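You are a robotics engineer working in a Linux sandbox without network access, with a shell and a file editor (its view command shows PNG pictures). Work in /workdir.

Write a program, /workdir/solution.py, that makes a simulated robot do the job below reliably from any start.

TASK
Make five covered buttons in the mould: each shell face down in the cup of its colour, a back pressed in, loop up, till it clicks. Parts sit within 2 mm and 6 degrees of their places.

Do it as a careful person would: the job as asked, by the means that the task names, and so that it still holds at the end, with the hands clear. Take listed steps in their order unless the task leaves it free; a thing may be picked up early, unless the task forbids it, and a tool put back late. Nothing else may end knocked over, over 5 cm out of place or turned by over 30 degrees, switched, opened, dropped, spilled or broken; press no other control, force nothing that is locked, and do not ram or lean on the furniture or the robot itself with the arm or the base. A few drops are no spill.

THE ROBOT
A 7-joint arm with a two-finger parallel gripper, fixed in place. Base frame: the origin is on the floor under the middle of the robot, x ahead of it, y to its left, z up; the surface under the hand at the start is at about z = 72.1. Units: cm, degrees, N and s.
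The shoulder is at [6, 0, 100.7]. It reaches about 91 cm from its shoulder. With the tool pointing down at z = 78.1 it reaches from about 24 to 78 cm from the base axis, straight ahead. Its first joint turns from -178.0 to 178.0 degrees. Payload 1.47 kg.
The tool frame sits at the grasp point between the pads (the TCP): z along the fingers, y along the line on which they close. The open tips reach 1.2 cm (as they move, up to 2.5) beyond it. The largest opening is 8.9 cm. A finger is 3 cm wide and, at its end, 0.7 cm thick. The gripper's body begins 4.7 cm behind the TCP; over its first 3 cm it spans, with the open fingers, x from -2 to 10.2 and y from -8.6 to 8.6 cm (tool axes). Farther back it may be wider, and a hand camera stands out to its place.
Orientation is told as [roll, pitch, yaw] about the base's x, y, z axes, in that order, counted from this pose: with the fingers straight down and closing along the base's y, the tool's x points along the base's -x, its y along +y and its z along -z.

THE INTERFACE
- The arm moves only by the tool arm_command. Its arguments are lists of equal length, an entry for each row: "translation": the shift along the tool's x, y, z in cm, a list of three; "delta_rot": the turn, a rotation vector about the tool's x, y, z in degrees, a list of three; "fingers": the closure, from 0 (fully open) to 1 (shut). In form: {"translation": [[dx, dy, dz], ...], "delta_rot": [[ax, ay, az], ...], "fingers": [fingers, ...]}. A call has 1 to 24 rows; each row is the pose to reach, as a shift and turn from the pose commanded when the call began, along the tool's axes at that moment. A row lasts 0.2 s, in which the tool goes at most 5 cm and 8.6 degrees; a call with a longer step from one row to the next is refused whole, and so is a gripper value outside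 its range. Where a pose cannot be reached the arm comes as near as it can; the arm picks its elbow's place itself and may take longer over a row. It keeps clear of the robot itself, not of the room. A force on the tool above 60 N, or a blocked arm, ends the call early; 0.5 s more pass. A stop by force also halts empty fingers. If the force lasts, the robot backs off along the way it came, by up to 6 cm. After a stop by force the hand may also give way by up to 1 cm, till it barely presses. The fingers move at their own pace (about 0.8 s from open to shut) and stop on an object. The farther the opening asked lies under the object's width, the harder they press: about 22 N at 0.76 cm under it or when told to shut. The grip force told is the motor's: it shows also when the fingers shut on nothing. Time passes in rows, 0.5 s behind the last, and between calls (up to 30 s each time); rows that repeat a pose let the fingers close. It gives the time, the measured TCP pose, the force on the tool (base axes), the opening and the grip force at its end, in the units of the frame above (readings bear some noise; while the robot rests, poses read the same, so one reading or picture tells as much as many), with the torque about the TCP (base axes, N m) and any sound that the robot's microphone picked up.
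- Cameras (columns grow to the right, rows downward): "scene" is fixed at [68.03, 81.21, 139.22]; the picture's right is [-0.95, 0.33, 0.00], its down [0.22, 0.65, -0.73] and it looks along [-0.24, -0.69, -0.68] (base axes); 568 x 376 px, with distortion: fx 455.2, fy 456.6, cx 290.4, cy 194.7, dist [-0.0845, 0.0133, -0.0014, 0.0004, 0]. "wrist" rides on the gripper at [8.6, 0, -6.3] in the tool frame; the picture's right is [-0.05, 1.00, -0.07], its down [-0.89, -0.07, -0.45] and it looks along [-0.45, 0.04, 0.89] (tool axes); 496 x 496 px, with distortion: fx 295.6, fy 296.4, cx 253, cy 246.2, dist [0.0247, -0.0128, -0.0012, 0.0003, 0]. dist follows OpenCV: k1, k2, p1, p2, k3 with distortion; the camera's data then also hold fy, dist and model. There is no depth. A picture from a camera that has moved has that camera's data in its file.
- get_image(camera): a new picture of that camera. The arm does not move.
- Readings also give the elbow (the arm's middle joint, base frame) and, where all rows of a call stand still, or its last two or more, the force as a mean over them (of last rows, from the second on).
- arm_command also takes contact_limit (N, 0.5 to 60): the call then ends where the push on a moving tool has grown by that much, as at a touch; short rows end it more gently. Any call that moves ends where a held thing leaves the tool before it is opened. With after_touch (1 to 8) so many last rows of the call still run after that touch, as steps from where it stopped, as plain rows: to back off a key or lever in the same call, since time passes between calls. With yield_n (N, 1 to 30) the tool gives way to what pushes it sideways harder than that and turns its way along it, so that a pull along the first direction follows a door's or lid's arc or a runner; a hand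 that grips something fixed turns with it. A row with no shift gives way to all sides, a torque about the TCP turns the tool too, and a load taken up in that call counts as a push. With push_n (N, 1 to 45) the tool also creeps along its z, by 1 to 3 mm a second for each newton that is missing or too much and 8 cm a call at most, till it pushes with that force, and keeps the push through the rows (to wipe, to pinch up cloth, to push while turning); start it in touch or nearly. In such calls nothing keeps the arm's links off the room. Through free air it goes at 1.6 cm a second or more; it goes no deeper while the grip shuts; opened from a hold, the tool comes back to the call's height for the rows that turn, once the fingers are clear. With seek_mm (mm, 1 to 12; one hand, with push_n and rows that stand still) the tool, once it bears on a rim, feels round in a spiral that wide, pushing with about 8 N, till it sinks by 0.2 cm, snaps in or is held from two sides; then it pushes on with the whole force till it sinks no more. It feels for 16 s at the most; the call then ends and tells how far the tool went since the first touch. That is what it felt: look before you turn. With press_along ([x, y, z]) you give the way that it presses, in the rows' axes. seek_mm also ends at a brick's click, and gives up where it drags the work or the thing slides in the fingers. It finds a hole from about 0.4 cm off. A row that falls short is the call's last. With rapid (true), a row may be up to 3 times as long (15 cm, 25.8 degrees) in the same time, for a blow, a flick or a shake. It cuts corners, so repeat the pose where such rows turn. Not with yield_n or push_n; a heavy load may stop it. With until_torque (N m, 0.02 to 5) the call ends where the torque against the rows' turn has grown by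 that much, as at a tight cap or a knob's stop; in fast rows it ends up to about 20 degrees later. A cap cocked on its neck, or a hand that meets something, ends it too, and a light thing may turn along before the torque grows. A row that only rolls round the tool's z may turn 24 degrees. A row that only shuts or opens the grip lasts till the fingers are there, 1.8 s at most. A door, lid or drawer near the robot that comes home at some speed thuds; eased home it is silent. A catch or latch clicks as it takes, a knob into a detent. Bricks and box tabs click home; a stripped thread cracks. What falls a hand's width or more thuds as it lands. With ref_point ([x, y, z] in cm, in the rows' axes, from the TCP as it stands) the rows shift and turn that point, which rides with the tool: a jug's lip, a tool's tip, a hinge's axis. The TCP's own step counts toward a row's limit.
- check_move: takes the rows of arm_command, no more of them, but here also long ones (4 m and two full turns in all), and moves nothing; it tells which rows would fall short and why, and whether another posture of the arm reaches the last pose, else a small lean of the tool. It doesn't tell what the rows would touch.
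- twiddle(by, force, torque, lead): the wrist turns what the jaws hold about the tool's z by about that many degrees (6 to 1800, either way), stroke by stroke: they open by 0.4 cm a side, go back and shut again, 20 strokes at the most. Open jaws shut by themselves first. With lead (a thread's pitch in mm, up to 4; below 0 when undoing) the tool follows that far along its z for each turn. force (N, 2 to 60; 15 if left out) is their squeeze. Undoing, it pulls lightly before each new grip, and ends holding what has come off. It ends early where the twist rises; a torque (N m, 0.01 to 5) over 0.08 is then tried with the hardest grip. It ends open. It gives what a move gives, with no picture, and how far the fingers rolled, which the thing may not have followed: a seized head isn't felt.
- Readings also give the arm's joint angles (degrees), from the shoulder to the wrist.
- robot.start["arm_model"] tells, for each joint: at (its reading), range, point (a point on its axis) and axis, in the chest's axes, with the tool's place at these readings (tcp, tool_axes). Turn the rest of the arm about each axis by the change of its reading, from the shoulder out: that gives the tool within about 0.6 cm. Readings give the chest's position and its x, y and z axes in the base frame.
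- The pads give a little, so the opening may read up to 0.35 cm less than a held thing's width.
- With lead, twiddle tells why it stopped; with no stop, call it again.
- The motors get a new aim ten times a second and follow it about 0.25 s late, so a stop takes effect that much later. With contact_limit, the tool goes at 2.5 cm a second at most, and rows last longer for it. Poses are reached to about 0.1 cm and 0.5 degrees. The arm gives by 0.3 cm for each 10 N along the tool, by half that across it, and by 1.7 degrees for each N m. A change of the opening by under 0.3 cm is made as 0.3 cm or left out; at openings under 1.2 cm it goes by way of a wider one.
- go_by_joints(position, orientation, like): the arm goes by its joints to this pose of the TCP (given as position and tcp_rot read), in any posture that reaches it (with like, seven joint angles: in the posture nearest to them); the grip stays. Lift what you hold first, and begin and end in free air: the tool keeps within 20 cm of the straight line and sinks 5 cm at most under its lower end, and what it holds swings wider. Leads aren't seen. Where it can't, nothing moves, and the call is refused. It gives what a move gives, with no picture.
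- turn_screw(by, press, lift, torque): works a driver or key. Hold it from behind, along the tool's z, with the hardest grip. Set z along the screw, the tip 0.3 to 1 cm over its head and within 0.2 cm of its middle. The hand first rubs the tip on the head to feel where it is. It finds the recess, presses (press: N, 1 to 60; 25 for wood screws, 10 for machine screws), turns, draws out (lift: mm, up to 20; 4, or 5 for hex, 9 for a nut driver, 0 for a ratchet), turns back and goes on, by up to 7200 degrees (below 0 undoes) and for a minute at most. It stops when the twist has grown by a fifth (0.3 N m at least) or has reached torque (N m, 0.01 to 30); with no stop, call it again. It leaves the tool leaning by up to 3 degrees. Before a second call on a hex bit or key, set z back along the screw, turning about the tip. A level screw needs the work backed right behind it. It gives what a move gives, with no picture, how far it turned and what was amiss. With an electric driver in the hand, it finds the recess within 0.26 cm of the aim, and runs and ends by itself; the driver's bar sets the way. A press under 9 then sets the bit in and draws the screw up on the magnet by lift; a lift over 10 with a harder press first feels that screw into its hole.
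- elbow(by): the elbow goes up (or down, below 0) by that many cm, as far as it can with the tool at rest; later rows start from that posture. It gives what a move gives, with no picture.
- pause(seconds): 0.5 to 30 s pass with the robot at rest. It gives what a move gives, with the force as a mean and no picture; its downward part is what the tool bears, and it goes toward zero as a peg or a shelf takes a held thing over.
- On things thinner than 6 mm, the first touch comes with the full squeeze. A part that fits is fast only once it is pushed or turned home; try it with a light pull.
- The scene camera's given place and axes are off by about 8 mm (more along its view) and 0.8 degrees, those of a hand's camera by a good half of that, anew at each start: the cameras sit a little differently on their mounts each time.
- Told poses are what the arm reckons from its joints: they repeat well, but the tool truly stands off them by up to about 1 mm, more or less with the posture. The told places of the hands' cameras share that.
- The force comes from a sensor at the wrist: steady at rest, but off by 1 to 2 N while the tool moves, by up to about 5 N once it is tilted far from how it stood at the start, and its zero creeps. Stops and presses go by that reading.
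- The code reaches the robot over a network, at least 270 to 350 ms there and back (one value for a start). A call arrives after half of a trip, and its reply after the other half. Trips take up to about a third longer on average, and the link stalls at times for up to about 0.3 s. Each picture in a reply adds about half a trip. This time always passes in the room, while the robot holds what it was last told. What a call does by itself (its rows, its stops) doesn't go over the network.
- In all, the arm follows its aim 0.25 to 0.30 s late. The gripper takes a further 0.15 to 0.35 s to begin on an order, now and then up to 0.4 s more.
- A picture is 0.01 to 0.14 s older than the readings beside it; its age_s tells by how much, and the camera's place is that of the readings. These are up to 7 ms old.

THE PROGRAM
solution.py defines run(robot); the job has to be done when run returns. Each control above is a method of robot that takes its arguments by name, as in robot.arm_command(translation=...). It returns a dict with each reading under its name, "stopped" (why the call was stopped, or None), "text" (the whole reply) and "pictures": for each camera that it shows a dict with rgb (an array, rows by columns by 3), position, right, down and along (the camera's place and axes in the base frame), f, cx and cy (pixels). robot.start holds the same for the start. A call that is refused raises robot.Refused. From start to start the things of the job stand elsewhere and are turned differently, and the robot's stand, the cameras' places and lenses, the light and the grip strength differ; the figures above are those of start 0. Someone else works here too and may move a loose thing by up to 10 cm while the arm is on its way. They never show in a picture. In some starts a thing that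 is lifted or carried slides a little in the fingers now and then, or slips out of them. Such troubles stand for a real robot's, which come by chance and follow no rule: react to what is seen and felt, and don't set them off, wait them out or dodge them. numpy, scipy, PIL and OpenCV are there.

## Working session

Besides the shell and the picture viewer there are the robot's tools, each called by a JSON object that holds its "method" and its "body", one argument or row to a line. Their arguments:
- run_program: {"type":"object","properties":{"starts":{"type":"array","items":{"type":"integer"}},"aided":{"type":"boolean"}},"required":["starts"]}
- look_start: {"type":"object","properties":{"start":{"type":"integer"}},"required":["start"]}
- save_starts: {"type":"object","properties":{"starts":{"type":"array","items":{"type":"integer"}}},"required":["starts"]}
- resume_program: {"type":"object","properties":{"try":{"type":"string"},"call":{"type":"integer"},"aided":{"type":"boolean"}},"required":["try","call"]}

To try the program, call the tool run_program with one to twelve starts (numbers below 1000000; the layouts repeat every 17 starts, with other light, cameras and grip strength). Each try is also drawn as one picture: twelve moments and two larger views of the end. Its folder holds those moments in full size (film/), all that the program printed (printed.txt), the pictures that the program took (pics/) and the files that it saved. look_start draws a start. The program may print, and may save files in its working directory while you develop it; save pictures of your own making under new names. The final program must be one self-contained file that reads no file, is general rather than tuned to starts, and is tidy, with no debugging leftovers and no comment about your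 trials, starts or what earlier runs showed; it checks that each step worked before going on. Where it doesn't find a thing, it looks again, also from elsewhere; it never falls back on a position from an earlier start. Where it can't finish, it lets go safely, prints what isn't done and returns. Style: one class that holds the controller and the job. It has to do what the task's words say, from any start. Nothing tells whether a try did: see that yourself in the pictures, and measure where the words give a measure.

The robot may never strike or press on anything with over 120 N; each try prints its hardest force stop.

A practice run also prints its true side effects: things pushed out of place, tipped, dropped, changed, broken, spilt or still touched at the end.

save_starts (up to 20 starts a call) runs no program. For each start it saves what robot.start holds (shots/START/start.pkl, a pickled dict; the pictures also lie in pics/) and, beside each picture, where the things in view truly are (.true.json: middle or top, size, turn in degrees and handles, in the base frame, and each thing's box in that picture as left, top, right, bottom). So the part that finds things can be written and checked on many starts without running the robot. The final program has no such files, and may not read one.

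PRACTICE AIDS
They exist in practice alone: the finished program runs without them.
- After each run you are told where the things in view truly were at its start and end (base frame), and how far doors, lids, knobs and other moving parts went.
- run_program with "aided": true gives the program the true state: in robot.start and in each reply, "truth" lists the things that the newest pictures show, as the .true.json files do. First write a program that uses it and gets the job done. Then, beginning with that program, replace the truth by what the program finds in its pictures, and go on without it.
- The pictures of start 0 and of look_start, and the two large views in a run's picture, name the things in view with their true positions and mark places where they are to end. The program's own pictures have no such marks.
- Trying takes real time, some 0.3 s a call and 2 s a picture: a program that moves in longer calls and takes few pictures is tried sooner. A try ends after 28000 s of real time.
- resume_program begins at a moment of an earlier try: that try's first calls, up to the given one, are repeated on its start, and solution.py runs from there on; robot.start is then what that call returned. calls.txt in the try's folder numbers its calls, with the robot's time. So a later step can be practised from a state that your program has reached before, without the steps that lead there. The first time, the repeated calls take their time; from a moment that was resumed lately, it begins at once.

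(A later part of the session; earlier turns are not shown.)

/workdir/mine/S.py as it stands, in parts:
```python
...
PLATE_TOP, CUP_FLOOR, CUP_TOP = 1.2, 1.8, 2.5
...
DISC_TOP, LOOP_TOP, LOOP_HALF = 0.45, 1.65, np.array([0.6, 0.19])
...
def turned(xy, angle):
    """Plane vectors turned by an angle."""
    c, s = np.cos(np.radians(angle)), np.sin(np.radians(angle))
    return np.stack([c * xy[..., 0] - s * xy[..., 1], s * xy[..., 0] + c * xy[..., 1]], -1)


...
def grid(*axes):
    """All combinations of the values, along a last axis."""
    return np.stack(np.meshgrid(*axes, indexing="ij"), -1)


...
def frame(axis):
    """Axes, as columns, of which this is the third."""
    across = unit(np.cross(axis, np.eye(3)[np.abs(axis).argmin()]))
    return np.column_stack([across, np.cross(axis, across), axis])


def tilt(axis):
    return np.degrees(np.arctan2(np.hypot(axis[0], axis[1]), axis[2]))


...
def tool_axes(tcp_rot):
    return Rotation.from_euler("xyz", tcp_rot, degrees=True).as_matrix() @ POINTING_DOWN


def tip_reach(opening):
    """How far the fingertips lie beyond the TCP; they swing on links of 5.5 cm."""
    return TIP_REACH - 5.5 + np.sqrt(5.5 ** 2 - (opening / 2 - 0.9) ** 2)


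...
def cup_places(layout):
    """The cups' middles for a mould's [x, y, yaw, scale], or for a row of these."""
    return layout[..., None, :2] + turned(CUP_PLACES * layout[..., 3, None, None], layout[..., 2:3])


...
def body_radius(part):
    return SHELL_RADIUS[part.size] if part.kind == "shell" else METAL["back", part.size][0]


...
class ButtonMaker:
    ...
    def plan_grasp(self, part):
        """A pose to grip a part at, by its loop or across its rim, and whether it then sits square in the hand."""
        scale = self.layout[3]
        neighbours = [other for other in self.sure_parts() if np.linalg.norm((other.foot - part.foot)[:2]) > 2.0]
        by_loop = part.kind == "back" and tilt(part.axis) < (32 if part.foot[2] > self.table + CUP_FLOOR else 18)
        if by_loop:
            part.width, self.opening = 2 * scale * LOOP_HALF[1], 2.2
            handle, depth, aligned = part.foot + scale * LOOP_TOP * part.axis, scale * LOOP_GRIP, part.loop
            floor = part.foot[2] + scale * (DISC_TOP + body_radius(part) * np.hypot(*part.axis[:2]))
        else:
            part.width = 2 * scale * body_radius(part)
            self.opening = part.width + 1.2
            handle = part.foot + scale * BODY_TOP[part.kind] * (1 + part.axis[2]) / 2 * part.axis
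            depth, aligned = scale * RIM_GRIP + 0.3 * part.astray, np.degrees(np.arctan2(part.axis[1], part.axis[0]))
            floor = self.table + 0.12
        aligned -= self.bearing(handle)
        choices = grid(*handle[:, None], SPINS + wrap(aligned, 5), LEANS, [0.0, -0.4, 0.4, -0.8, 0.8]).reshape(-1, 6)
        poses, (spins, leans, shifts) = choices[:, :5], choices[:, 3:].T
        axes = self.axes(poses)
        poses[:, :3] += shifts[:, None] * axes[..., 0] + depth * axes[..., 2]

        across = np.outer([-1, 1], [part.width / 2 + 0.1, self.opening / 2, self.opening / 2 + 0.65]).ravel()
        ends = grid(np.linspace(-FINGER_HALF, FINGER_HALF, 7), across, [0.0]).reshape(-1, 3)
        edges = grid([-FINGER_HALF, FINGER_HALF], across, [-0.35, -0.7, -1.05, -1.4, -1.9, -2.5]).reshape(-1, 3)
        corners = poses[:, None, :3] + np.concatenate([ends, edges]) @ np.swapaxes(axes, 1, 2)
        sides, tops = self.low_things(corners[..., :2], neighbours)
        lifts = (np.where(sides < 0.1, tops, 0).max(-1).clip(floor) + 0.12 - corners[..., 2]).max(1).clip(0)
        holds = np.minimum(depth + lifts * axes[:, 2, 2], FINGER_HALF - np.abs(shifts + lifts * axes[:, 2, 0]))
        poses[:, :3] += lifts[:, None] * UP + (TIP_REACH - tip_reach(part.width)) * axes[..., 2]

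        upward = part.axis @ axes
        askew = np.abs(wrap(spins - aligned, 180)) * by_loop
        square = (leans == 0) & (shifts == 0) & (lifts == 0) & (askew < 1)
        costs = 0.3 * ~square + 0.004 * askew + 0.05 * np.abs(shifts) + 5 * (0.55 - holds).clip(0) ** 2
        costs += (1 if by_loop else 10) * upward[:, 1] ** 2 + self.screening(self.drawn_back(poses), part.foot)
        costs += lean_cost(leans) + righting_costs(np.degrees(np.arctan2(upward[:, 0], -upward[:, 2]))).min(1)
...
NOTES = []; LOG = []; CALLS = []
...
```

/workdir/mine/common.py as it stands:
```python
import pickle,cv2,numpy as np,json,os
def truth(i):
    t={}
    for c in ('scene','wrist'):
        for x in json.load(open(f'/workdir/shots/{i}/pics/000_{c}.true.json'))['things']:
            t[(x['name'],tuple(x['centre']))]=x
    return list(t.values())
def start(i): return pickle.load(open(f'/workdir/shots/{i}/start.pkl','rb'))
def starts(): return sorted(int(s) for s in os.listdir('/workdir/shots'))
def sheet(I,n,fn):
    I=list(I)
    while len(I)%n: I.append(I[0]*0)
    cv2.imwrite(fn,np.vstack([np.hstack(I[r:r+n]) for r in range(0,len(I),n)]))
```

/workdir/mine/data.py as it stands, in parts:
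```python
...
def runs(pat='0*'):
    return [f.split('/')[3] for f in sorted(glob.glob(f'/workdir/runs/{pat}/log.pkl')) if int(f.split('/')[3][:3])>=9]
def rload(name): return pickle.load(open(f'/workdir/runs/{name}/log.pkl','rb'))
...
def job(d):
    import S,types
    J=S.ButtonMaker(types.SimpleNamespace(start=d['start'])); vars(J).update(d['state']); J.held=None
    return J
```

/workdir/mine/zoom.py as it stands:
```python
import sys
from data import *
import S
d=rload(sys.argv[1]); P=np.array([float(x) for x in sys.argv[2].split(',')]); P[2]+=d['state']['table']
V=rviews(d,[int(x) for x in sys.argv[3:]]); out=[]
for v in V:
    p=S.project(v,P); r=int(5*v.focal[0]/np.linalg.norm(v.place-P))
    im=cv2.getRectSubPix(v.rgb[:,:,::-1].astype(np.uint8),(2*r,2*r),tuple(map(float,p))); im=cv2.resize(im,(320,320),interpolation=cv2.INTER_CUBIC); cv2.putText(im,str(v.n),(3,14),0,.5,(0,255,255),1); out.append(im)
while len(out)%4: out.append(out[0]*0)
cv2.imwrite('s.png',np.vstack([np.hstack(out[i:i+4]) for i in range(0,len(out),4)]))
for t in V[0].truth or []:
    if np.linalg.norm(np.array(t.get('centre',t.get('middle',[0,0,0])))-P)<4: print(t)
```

```bash
cd /workdir/mine && cat > u3.py <<'E'
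from data import *
from S import *
import re
np.set_printoptions(linewidth=250,precision=1,suppress=True)
n=0
for r in runs('0*'):
    try: L=open(f'../runs/{r}/notes.txt').read().split('\n')
    except: continue
    ev=[i for i,l in enumerate(L) if 'TROUBLE' in l and 'slipped' in l]
    n+=sum(' grip ' in l for l in L)
    if not ev: continue
    d=rload(r); lay=d['state']['layout']; tb=d['state']['table']
    for i in ev:
        c=int(L[i].split()[0][1:]); g=max(j for j in range(i) if ' grip ' in L[j]); cg=int(L[g].split()[0][1:])
        o=d['calls'][c-1][2]; p=np.array(o['position'])
        s=next((l for l in L[i:i+12] if ' sight ' in l),'')
        v=[float(x) for x in re.findall(r'-?\d+\.\d+',s)[:5]]
        print(r,'calls after grip',c-cg,'t',round(o['time_s']-d['calls'][cg-1][2]['time_s'],1),'hand',turned(p[:2]-lay[:2],-lay[2]),round(p[2]-tb-2.5,1),'fell',turned(np.array(v[:2])-lay[:2],-lay[2]) if v else None,v[2:], L[g-1][-6:])
print(n,'grips')
d=rload('027_start107'); J=job(d); J.layout=d['sights'][0]['state']['layout']
np.set_printoptions(precision=2)
for r,cs in (('027_start107',(63,75,88)),('027_start106',(75,))):
  d=rload(r); J=job(d); J.layout=d['sights'][0]['state']['layout']; print(J.layout,[t['centre'] for t in d['log'][20][2]['truth'] if 'mould' in t['name']])
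  for c in cs:
    o=d['calls'][c-1][2]; ax=tool_axes(o['tcp_rot']); w=o['gripper_width']; tip=np.array(o['position'])+tip_reach(w)*ax[:,2]
    C=tip+grid([-1.4,1.4],np.outer([-1,1],w/2+np.linspace(0,.65,5)).ravel(),[0.]).reshape(-1,3)@ax.T
    gap=np.linalg.norm(C[:,None,:2]-cup_places(J.layout),axis=-1)-J.layout[3]*np.array([2.4,2.4,2.4,1.95,1.95])
    print(c,[(round(float(gap[k*5:k*5+5].min()),2),round(float(C[k*5,2]-J.table),2)) for k in range(4)])
E
python3 u3.py
```

```text
010_start22 calls after grip 2 t 2.2 hand [-12.1 -19. ] 6.4 fell None [] ] 0.00
010_start22 calls after grip 3 t 4.0 hand [-6.8 -9.3] 6.5 fell None [] ] 0.00
010_start22 calls after grip 2 t 2.3 hand [16.1  5.7] 6.5 fell None [] ] 0.00
010_start22 calls after grip 2 t 2.2 hand [-16.7 -28.7] 6.5 fell None [] ] 0.18
010_start31 calls after grip 2 t 2.0 hand [-14.9  -2.1] 6.5 fell None [] ] 0.00
011_start36 calls after grip 2 t 4.5 hand [12.7 -4. ] 6.8 fell None [] ] 0.00
011_start36 calls after grip 16 t 31.2 hand [-25.3  -1.6] 4.3 fell None [] ] 0.98
011_start36 calls after grip 1 t 2.0 hand [ -0.8 -11.6] 6.5 fell None [] ] 0.00
011_start40 calls after grip 2 t 4.3 hand [-10.3   2. ] 6.5 fell None [] ] 0.00
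011_start43 calls after grip 3 t 7.0 hand [-23.   -7.7] 2.2 fell None [] ] 0.42
011_start44 calls after grip 1 t 1.5 hand [15.3  7.2] 6.6 fell None [] ] 0.00
011_start45 calls after grip 3 t 6.6 hand [-18.   -7.4] 6.9 fell None [] ] 0.15
011_start50 calls after grip 1 t 1.7 hand [-16.   -1.7] 6.3 fell None [] ] 0.00
011_start50 calls after grip 1 t 1.8 hand [12.9 -7.3] 6.6 fell None [] ] 0.00
012_start36 calls after grip 4 t 6.9 hand [-0.   2.8] 4.7 fell None [] ] 0.00
012_start36 calls after grip 2 t 6.1 hand [-17.8   0.2] 6.0 fell None [] ] 1.52
012_start36 calls after grip 2 t 4.2 hand [15.8  0.5] 6.6 fell None [] ] 0.33
012_start36 calls after grip 1 t 1.8 hand [  3.3 -11.4] 6.0 fell None [] ] 0.00
012_start36 calls after grip 4 t 9.3 hand [  3.5 -11.4] 1.3 fell None [] ] 0.00
013_start1 calls after grip 2 t 4.2 hand [22.5 -6.2] 6.5 fell None [] ] 0.00
013_start1 calls after grip 1 t 1.8 hand [26.2 -3.8] 6.4 fell None [] ] 0.49
013_start11 calls after grip 3 t 7.5 hand [-12.3  -3.2] 6.4 fell None [] ] 0.07
013_start6 calls after grip 2 t 3.6 hand [-19.5  -0.3] 6.4 fell None [] ] 0.18
016_start57 calls after grip 2 t 3.6 hand [-13.3  -0.7] 6.5 fell [-14.4  -5.7] [0.08, 2.5, 0.84] 8 True
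016_start57 calls after grip 3 t 5.9 hand [ 0.8 -9.9] 6.5 fell [-2.1 -9.4] [0.06, 1.02, 0.89] 8 True
016_start57 calls after grip 2 t 3.7 hand [ 1.4 -9.3] 6.9 fell [-5.2 -9. ] [0.16, 1.86, 0.95] 6 True
016_start57 calls after grip 1 t 1.5 hand [-5.4 -9. ] 6.5 fell [-5.4 -8.9] [0.17, 1.17, 1.0] 6 True
016_start57 calls after grip 1 t 1.7 hand [-22.8  10.7] 6.5 fell [-22.7  10.6] [0.12, 2.72, 0.98] 6 True
017_start59 calls after grip 5 t 9.0 hand [16.   2.5] 1.5 fell [15.2  3. ] [0.07, 1.72, 1.0]  False
017_start60 calls after grip 2 t 5.2 hand [-23.6  -6.6] 7.7 fell [-23.9  -6.5] [0.03, 1.96, 0.81] 7 True
017_start60 calls after grip 1 t 1.3 hand [7.4 4.6] 3.9 fell [11.9  3.7] [1.28, 134.12, 0.97]  False
017_start60 calls after grip 2 t 5.8 hand [21.1  1.5] 8.4 fell [12.1 -2.2] [1.29, 132.98, 0.81]  False
017_start61 calls after grip 2 t 4.1 hand [-4. -9.] 6.4 fell [-7.3 -9.2] [-0.11, 2.03, 0.78] 7 True
017_start61 calls after grip 4 t 12.0 hand [-19.    9.1] 2.7 fell [-30.8  11.1] [1.46, 143.01, 0.84]  False
017_start61 calls after grip 1 t 1.8 hand [  6.6 -14.7] 6.5 fell [  6.3 -14.2] [-0.0, 1.23, 0.98] 6 True
018_start36 calls after grip 5 t 10.0 hand [-0.   2.8] 2.9 fell [0.  2.8] [1.66, 1.2, 0.8] 6 True
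018_start36 calls after grip 2 t 4.2 hand [ 5.9 -9.4] 6.5 fell [ 8.5 -8.3] [1.45, 142.21, 0.94] 3 True
018_start63 calls after grip 1 t 1.7 hand [22.4 -2.9] 6.5 fell [21.8 -2. ] [0.07, 2.24, 1.0]  False
018_start64 calls after grip 1 t 1.5 hand [15.7 -1.1] 6.4 fell [15.6 -1. ] [0.18, 1.08, 0.87] 7 True
018_start67 calls after grip 4 t 6.9 hand [6.  2.9] 5.0 fell [6.  2.9] [1.85, 0.91, 0.82] 8 True
018_start67 calls after grip 1 t 1.7 hand [12.9 -7.4] 6.5 fell [13.  -7.6] [0.13, 2.52, 0.99] 8 True
018_start67 calls after grip 1 t 1.7 hand [-28.4  -7. ] 6.5 fell [-28.4  -5.7] [0.13, 2.75, 1.0] 8 True
018_start67 calls after grip 1 t 1.6 hand [-10.9   3.2] 6.3 fell [-12.    4.2] [0.13, 3.0, 1.0] 15.80]
018_start67 calls after grip 2 t 3.9 hand [17.8 -8.4] 6.4 fell [25.8 -7.8] [0.1, 0.67, 0.98] 8 True
021_start36 calls after grip 1 t 1.9 hand [14.9 11.3] 6.1 fell [16.4 12. ] [0.02, 0.92, 0.98]  False
021_start36 calls after grip 1 t 1.8 hand [14.1 10.6] 6.2 fell [15.8 11.5] [0.09, 0.68, 0.99]  False
021_start36 calls after grip 2 t 3.9 hand [7.5 2.7] 6.5 fell [11.3  3.5] [0.03, 1.84, 0.99] 3 True
021_start36 calls after grip 1 t 2.2 hand [14.4 -1.6] 6.5 fell [14.  -1.5] [0.04, 2.24, 1.0] 3 True
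021_start70 calls after grip 2 t 5.1 hand [ -2.2 -10.9] 6.3 fell [-6.1 -8.9] [0.9, 179.43, 0.8] 6 True
021_start71 calls after grip 2 t 4.8 hand [ 20.7 -24.7] 6.3 fell [ 24.7 -25.6] [-0.04, 0.13, 0.87]  False
021_start73 calls after grip 1 t 1.5 hand [-16.6 -28.7] 6.5 fell [-16.4 -28.7] [0.17, 1.45, 0.98] 6 True
021_start74 calls after grip 1 t 1.6 hand [-15.  -8.] 6.5 fell [-15.1  -8. ] [-0.04, 2.21, 0.82] 8 True
021_start74 calls after grip 2 t 5.1 hand [-4.5 -9.4] 8.2 fell [-10.3  -9.1] [1.31, 134.39, 0.89] 95.40]
021_start74 calls after grip 1 t 2.0 hand [-22.3 -16.2] 5.2 fell [-24.9 -14.4] [0.12, 1.54, 0.93]  False
021_start88 calls after grip 1 t 1.5 hand [ 25.3 -24.4] 6.5 fell [ 24.8 -24.8] [0.44, 8.17, 0.76] 2 True
021_start88 calls after grip 2 t 4.7 hand [-6.  -8.8] 6.5 fell [-9.2 -7. ] [0.44, 3.51, 0.82] 2 True
023_start107 calls after grip 3 t 5.4 hand [ 8.2 12.5] 5.2 fell [ 8.3 12.7] [0.06, 0.12, 0.97]  False
023_start111 calls after grip 1 t 1.7 hand [-24.7 -16.9] 6.5 fell [-21.4 -17.1] [1.53, 142.55, 0.91] 5 True
027_start102 calls after grip 1 t 1.2 hand [-0.9 -0.8] 5.1 fell [-0.3 -0.6] [2.02, 30.81, 0.7]  False
027_start102 calls after grip 4 t 8.9 hand [  2.4 -10.2] 1.1 fell [ 4.  -9.3] [0.76, 1.34, 0.99]  False
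027_start106 calls after grip 1 t 1.7 hand [-0.5 -1.7] 8.4 fell [-0.9 -0.5] [2.02, 36.73, 0.69]  False
027_start107 calls after grip 1 t 1.2 hand [ 0.1 -1.3] 2.8 fell [ 0.  -0.2] [2.0, 35.36, 0.84]  False
975 grips
[ 52.71  22.   257.91   0.99] [[52.8, 22.0, 74.2]]
63 [(2.92, 3.86), (-0.37, 3.89), (3.68, 2.48), (0.03, 2.51)]
75 [(0.01, 2.46), (0.22, 2.44), (2.81, 2.46), (3.02, 2.44)]
88 [(2.8, 3.48), (2.64, 3.45), (0.17, 2.53), (0.01, 2.49)]
[ 49.61  31.84 337.1    0.94] [[49.6, 31.9, 72.2]]
75 [(2.74, 3.83), (-0.43, 3.82), (3.24, 2.43), (0.07, 2.42)]
```

```bash
cd /workdir && python3 - <<'E'
import sys; sys.path.insert(0,'mine'); from ed import *
sub('o_job.py','''tilt(part.axis) < (32 if part.foot[2] > self.table + CUP_FLOOR else 18)''','''tilt(part.axis) < (50 if part.foot[2] > self.table + PLATE_TOP else 18)''',
'''            floor = part.foot[2] + scale * (DISC_TOP + body_radius(part) * np.hypot(*part.axis[:2]))
''','','''            floor = self.table + 0.12
''','','''[0.0, -0.4, 0.4, -0.8, 0.8]).reshape(-1, 6)''','''0.35 * np.arange(-3, 4)).reshape(-1, 6)''',
'''        lifts = (np.where(sides < 0.1, tops, 0).max(-1).clip(floor) + 0.12 - corners[..., 2]).max(1).clip(0)
''','''        sunk = np.where(sides < 0.2, tops, self.table + 0.12).max(-1) - corners[..., 2]
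        if by_loop:
            over = (corners - part.foot) @ frame(part.axis) / scale
            on_disc = np.linalg.norm(over[..., :2], axis=-1) < body_radius(part) + 0.2
            sunk = np.where(on_disc, np.maximum(sunk, scale * (DISC_TOP - over[..., 2]) / part.axis[2]), sunk)
        lifts = (sunk.max(1) + 0.12).clip(0)
''')
E
sh mk.sh; cd mine; python3 u2.py | cut -c1-130; cat > u4.py <<'E'
from data import *
from S import *
import S,time
d=rload('027_start102'); J=job(d); J.seated=set(range(5)); J.clicked={0}; J.parts=[]; J.failed_grasps=[]
for s in d['sights']:
    p=s['part']
    if p.kind=='back' and getattr(p,'astray',0) and s['p']<110:
        J.plan_grasp(p); print(s['p'],round(tilt(p.axis)),p.loop,S.NOTES[-2].split()[-1],S.NOTES[-1][14:])
E
python3 u4.py; python3 zoom.py 027_start107 48.9,22.75,1.8 118 119 120 121 172 173 174 175 > /dev/null
```

```text
shell large corner [ 6.53 -1.37] 0.95 False [50.91 15.35 75.47 -54.94 35.00] shift 0.70 lift 0.49 hold 0.38 False 0.6
shell large front [ 0.   -5.31] 0.94 False [47.46 22.06 75.47 -124.10 35.00] shift 0.70 lift 0.49 hold 0.38 False 0.5
shell small corner [ 5.78 -0.94] 0.81 False [49.86 17.35 75.58 114.57 40.00] shift 0.70 lift 0.45 hold 0.41 False 0.6
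shell small front [ 0.  -4.5] 0.82 False [48.26 21.95 75.37 -123.47 30.00] shift 0.70 lift 0.42 hold 0.41 False 0.7
shell small pocket [ 0.  -1.3] 3.68 False [52.64 21.74 76.28 -51.13 30.00] shift 1.05 lift 1.16 hold -0.23 False 0.6
back large corner [ 6.11 -1.13] 0.83 True [49.90 16.59 75.53 129.78 35.00] shift 0.00 lift 0.44 hold 0.50 False 0.8
back large corner [ 6.11 -1.13] 0.95 True [49.74 17.19 75.65 -75.22 -30.00] shift -0.70 lift 0.26 hold 0.57 False 0.8
back large corner [ 6.11 -1.13] 0.71 True [49.74 17.19 75.65 -75.22 -30.00] shift -0.70 lift 0.26 hold 0.57 False 0.7
back large front [ 0.   -4.85] 0.91 True [47.24 23.16 75.19 -38.74 15.00] shift -1.05 lift 0.51 hold 0.37 False 0.7
back large front [ 0.   -4.85] 0.75 True [47.78 22.55 75.56 -143.74 35.00] shift 0.00 lift 0.47 hold 0.48 False 0.8
back large front [ 0.   -4.85] 0.85 True [48.09 22.06 75.71 -113.74 20.00] shift 0.70 lift 0.49 hold 0.41 False 0.8
back small corner [ 5.08 -0.56] 0.80 True [52.00 16.80 75.64 -45.89 20.00] shift 0.70 lift 0.41 hold 0.48 False 0.9
back small corner [ 5.08 -0.56] 0.89 True [50.56 18.00 75.64 -75.89 -20.00] shift -0.70 lift 0.41 hold 0.48 False 1.0
back small corner [ 5.08 -0.56] 0.65 True [50.56 18.00 75.64 -75.89 -20.00] shift -0.70 lift 0.41 hold 0.48 False 0.9
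back small front [ 0.   -3.79] 0.96 True [49.40 23.80 75.72 42.07 30.00] shift 0.70 lift 0.32 hold 0.54 False 1.0
back small front [ 0.   -3.79] 0.72 True [49.40 23.80 75.72 42.07 30.00] shift 0.70 lift 0.32 hold 0.54 False 0.9
back small front [ 0.   -3.79] 0.82 True [48.94 21.75 75.72 -122.93 30.00] shift 0.70 lift 0.32 hold 0.54 False 0.8
back small pocket [ 0.   -2.01] 0.92 True [50.40 21.44 75.72 -136.63 30.00] shift 0.70 lift 0.32 hold 0.54 False 0.8
back small pocket [ 0.   -2.01] 0.68 True [50.40 21.44 75.72 -136.63 30.00] shift 0.70 lift 0.32 hold 0.54 False 0.9
back small pocket [ 0.   -2.01] 0.79 True [50.86 23.49 75.72 -121.63 -30.00] shift -0.70 lift 0.32 hold 0.54 False 1.0
back small pocket2 [3.   0.95] 1.42 True [53.48 19.93 76.20 43.07 40.00] shift 0.70 lift 0.61 hold 0.31 False 0.9
back small pocket2 [3.   0.95] 1.18 True [53.48 19.93 76.20 43.07 40.00] shift 0.70 lift 0.61 hold 0.31 False 0.8
back small pocket2 [3.   0.95] 1.25 True [53.01 17.79 76.20 -111.93 40.00] shift 0.70 lift 0.61 hold 0.31 False 0.8
61 31 4 0.92 True [59.24 19.27 75.25 -26.17 20.00] shift 0.35 lift 0.49 hold 0.39 False
65 33 177 0.68 True [59.05 19.71 75.30 -33.77 25.00] shift 0.35 lift 0.45 hold 0.44 False
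69 32 170 0.74 True [59.24 20.01 75.23 -5.68 15.00] shift 0.70 lift 0.44 hold 0.42 False
73 31 165 0.67 True [59.04 19.72 75.20 -30.74 25.00] shift 0.35 lift 0.41 hold 0.48 False
77 29 164 0.80 True [58.86 19.26 75.09 -36.14 15.00] shift 0.00 lift 0.50 hold 0.37 False
81 33 160 0.90 True [58.85 20.02 75.26 -115.09 -25.00] shift -0.35 lift 0.41 hold 0.48 False
93 32 162 0.86 True [59.43 19.21 75.36 -33.11 20.00] shift 0.35 lift 0.53 hold 0.35 False
97 33 159 0.95 True [58.81 20.04 75.28 -116.13 -25.00] shift -0.35 lift 0.45 hold 0.44 False
101 32 159 0.90 True [58.75 19.98 75.22 -116.10 -25.00] shift -0.35 lift 0.37 hold 0.51 False
105 28 166 0.75 True [58.64 19.27 75.07 -34.23 15.00] shift 0.00 lift 0.47 hold 0.40 False
109 30 161 0.81 True [58.71 19.88 75.19 -103.96 -25.00] shift -0.35 lift 0.37 hold 0.52 False
```

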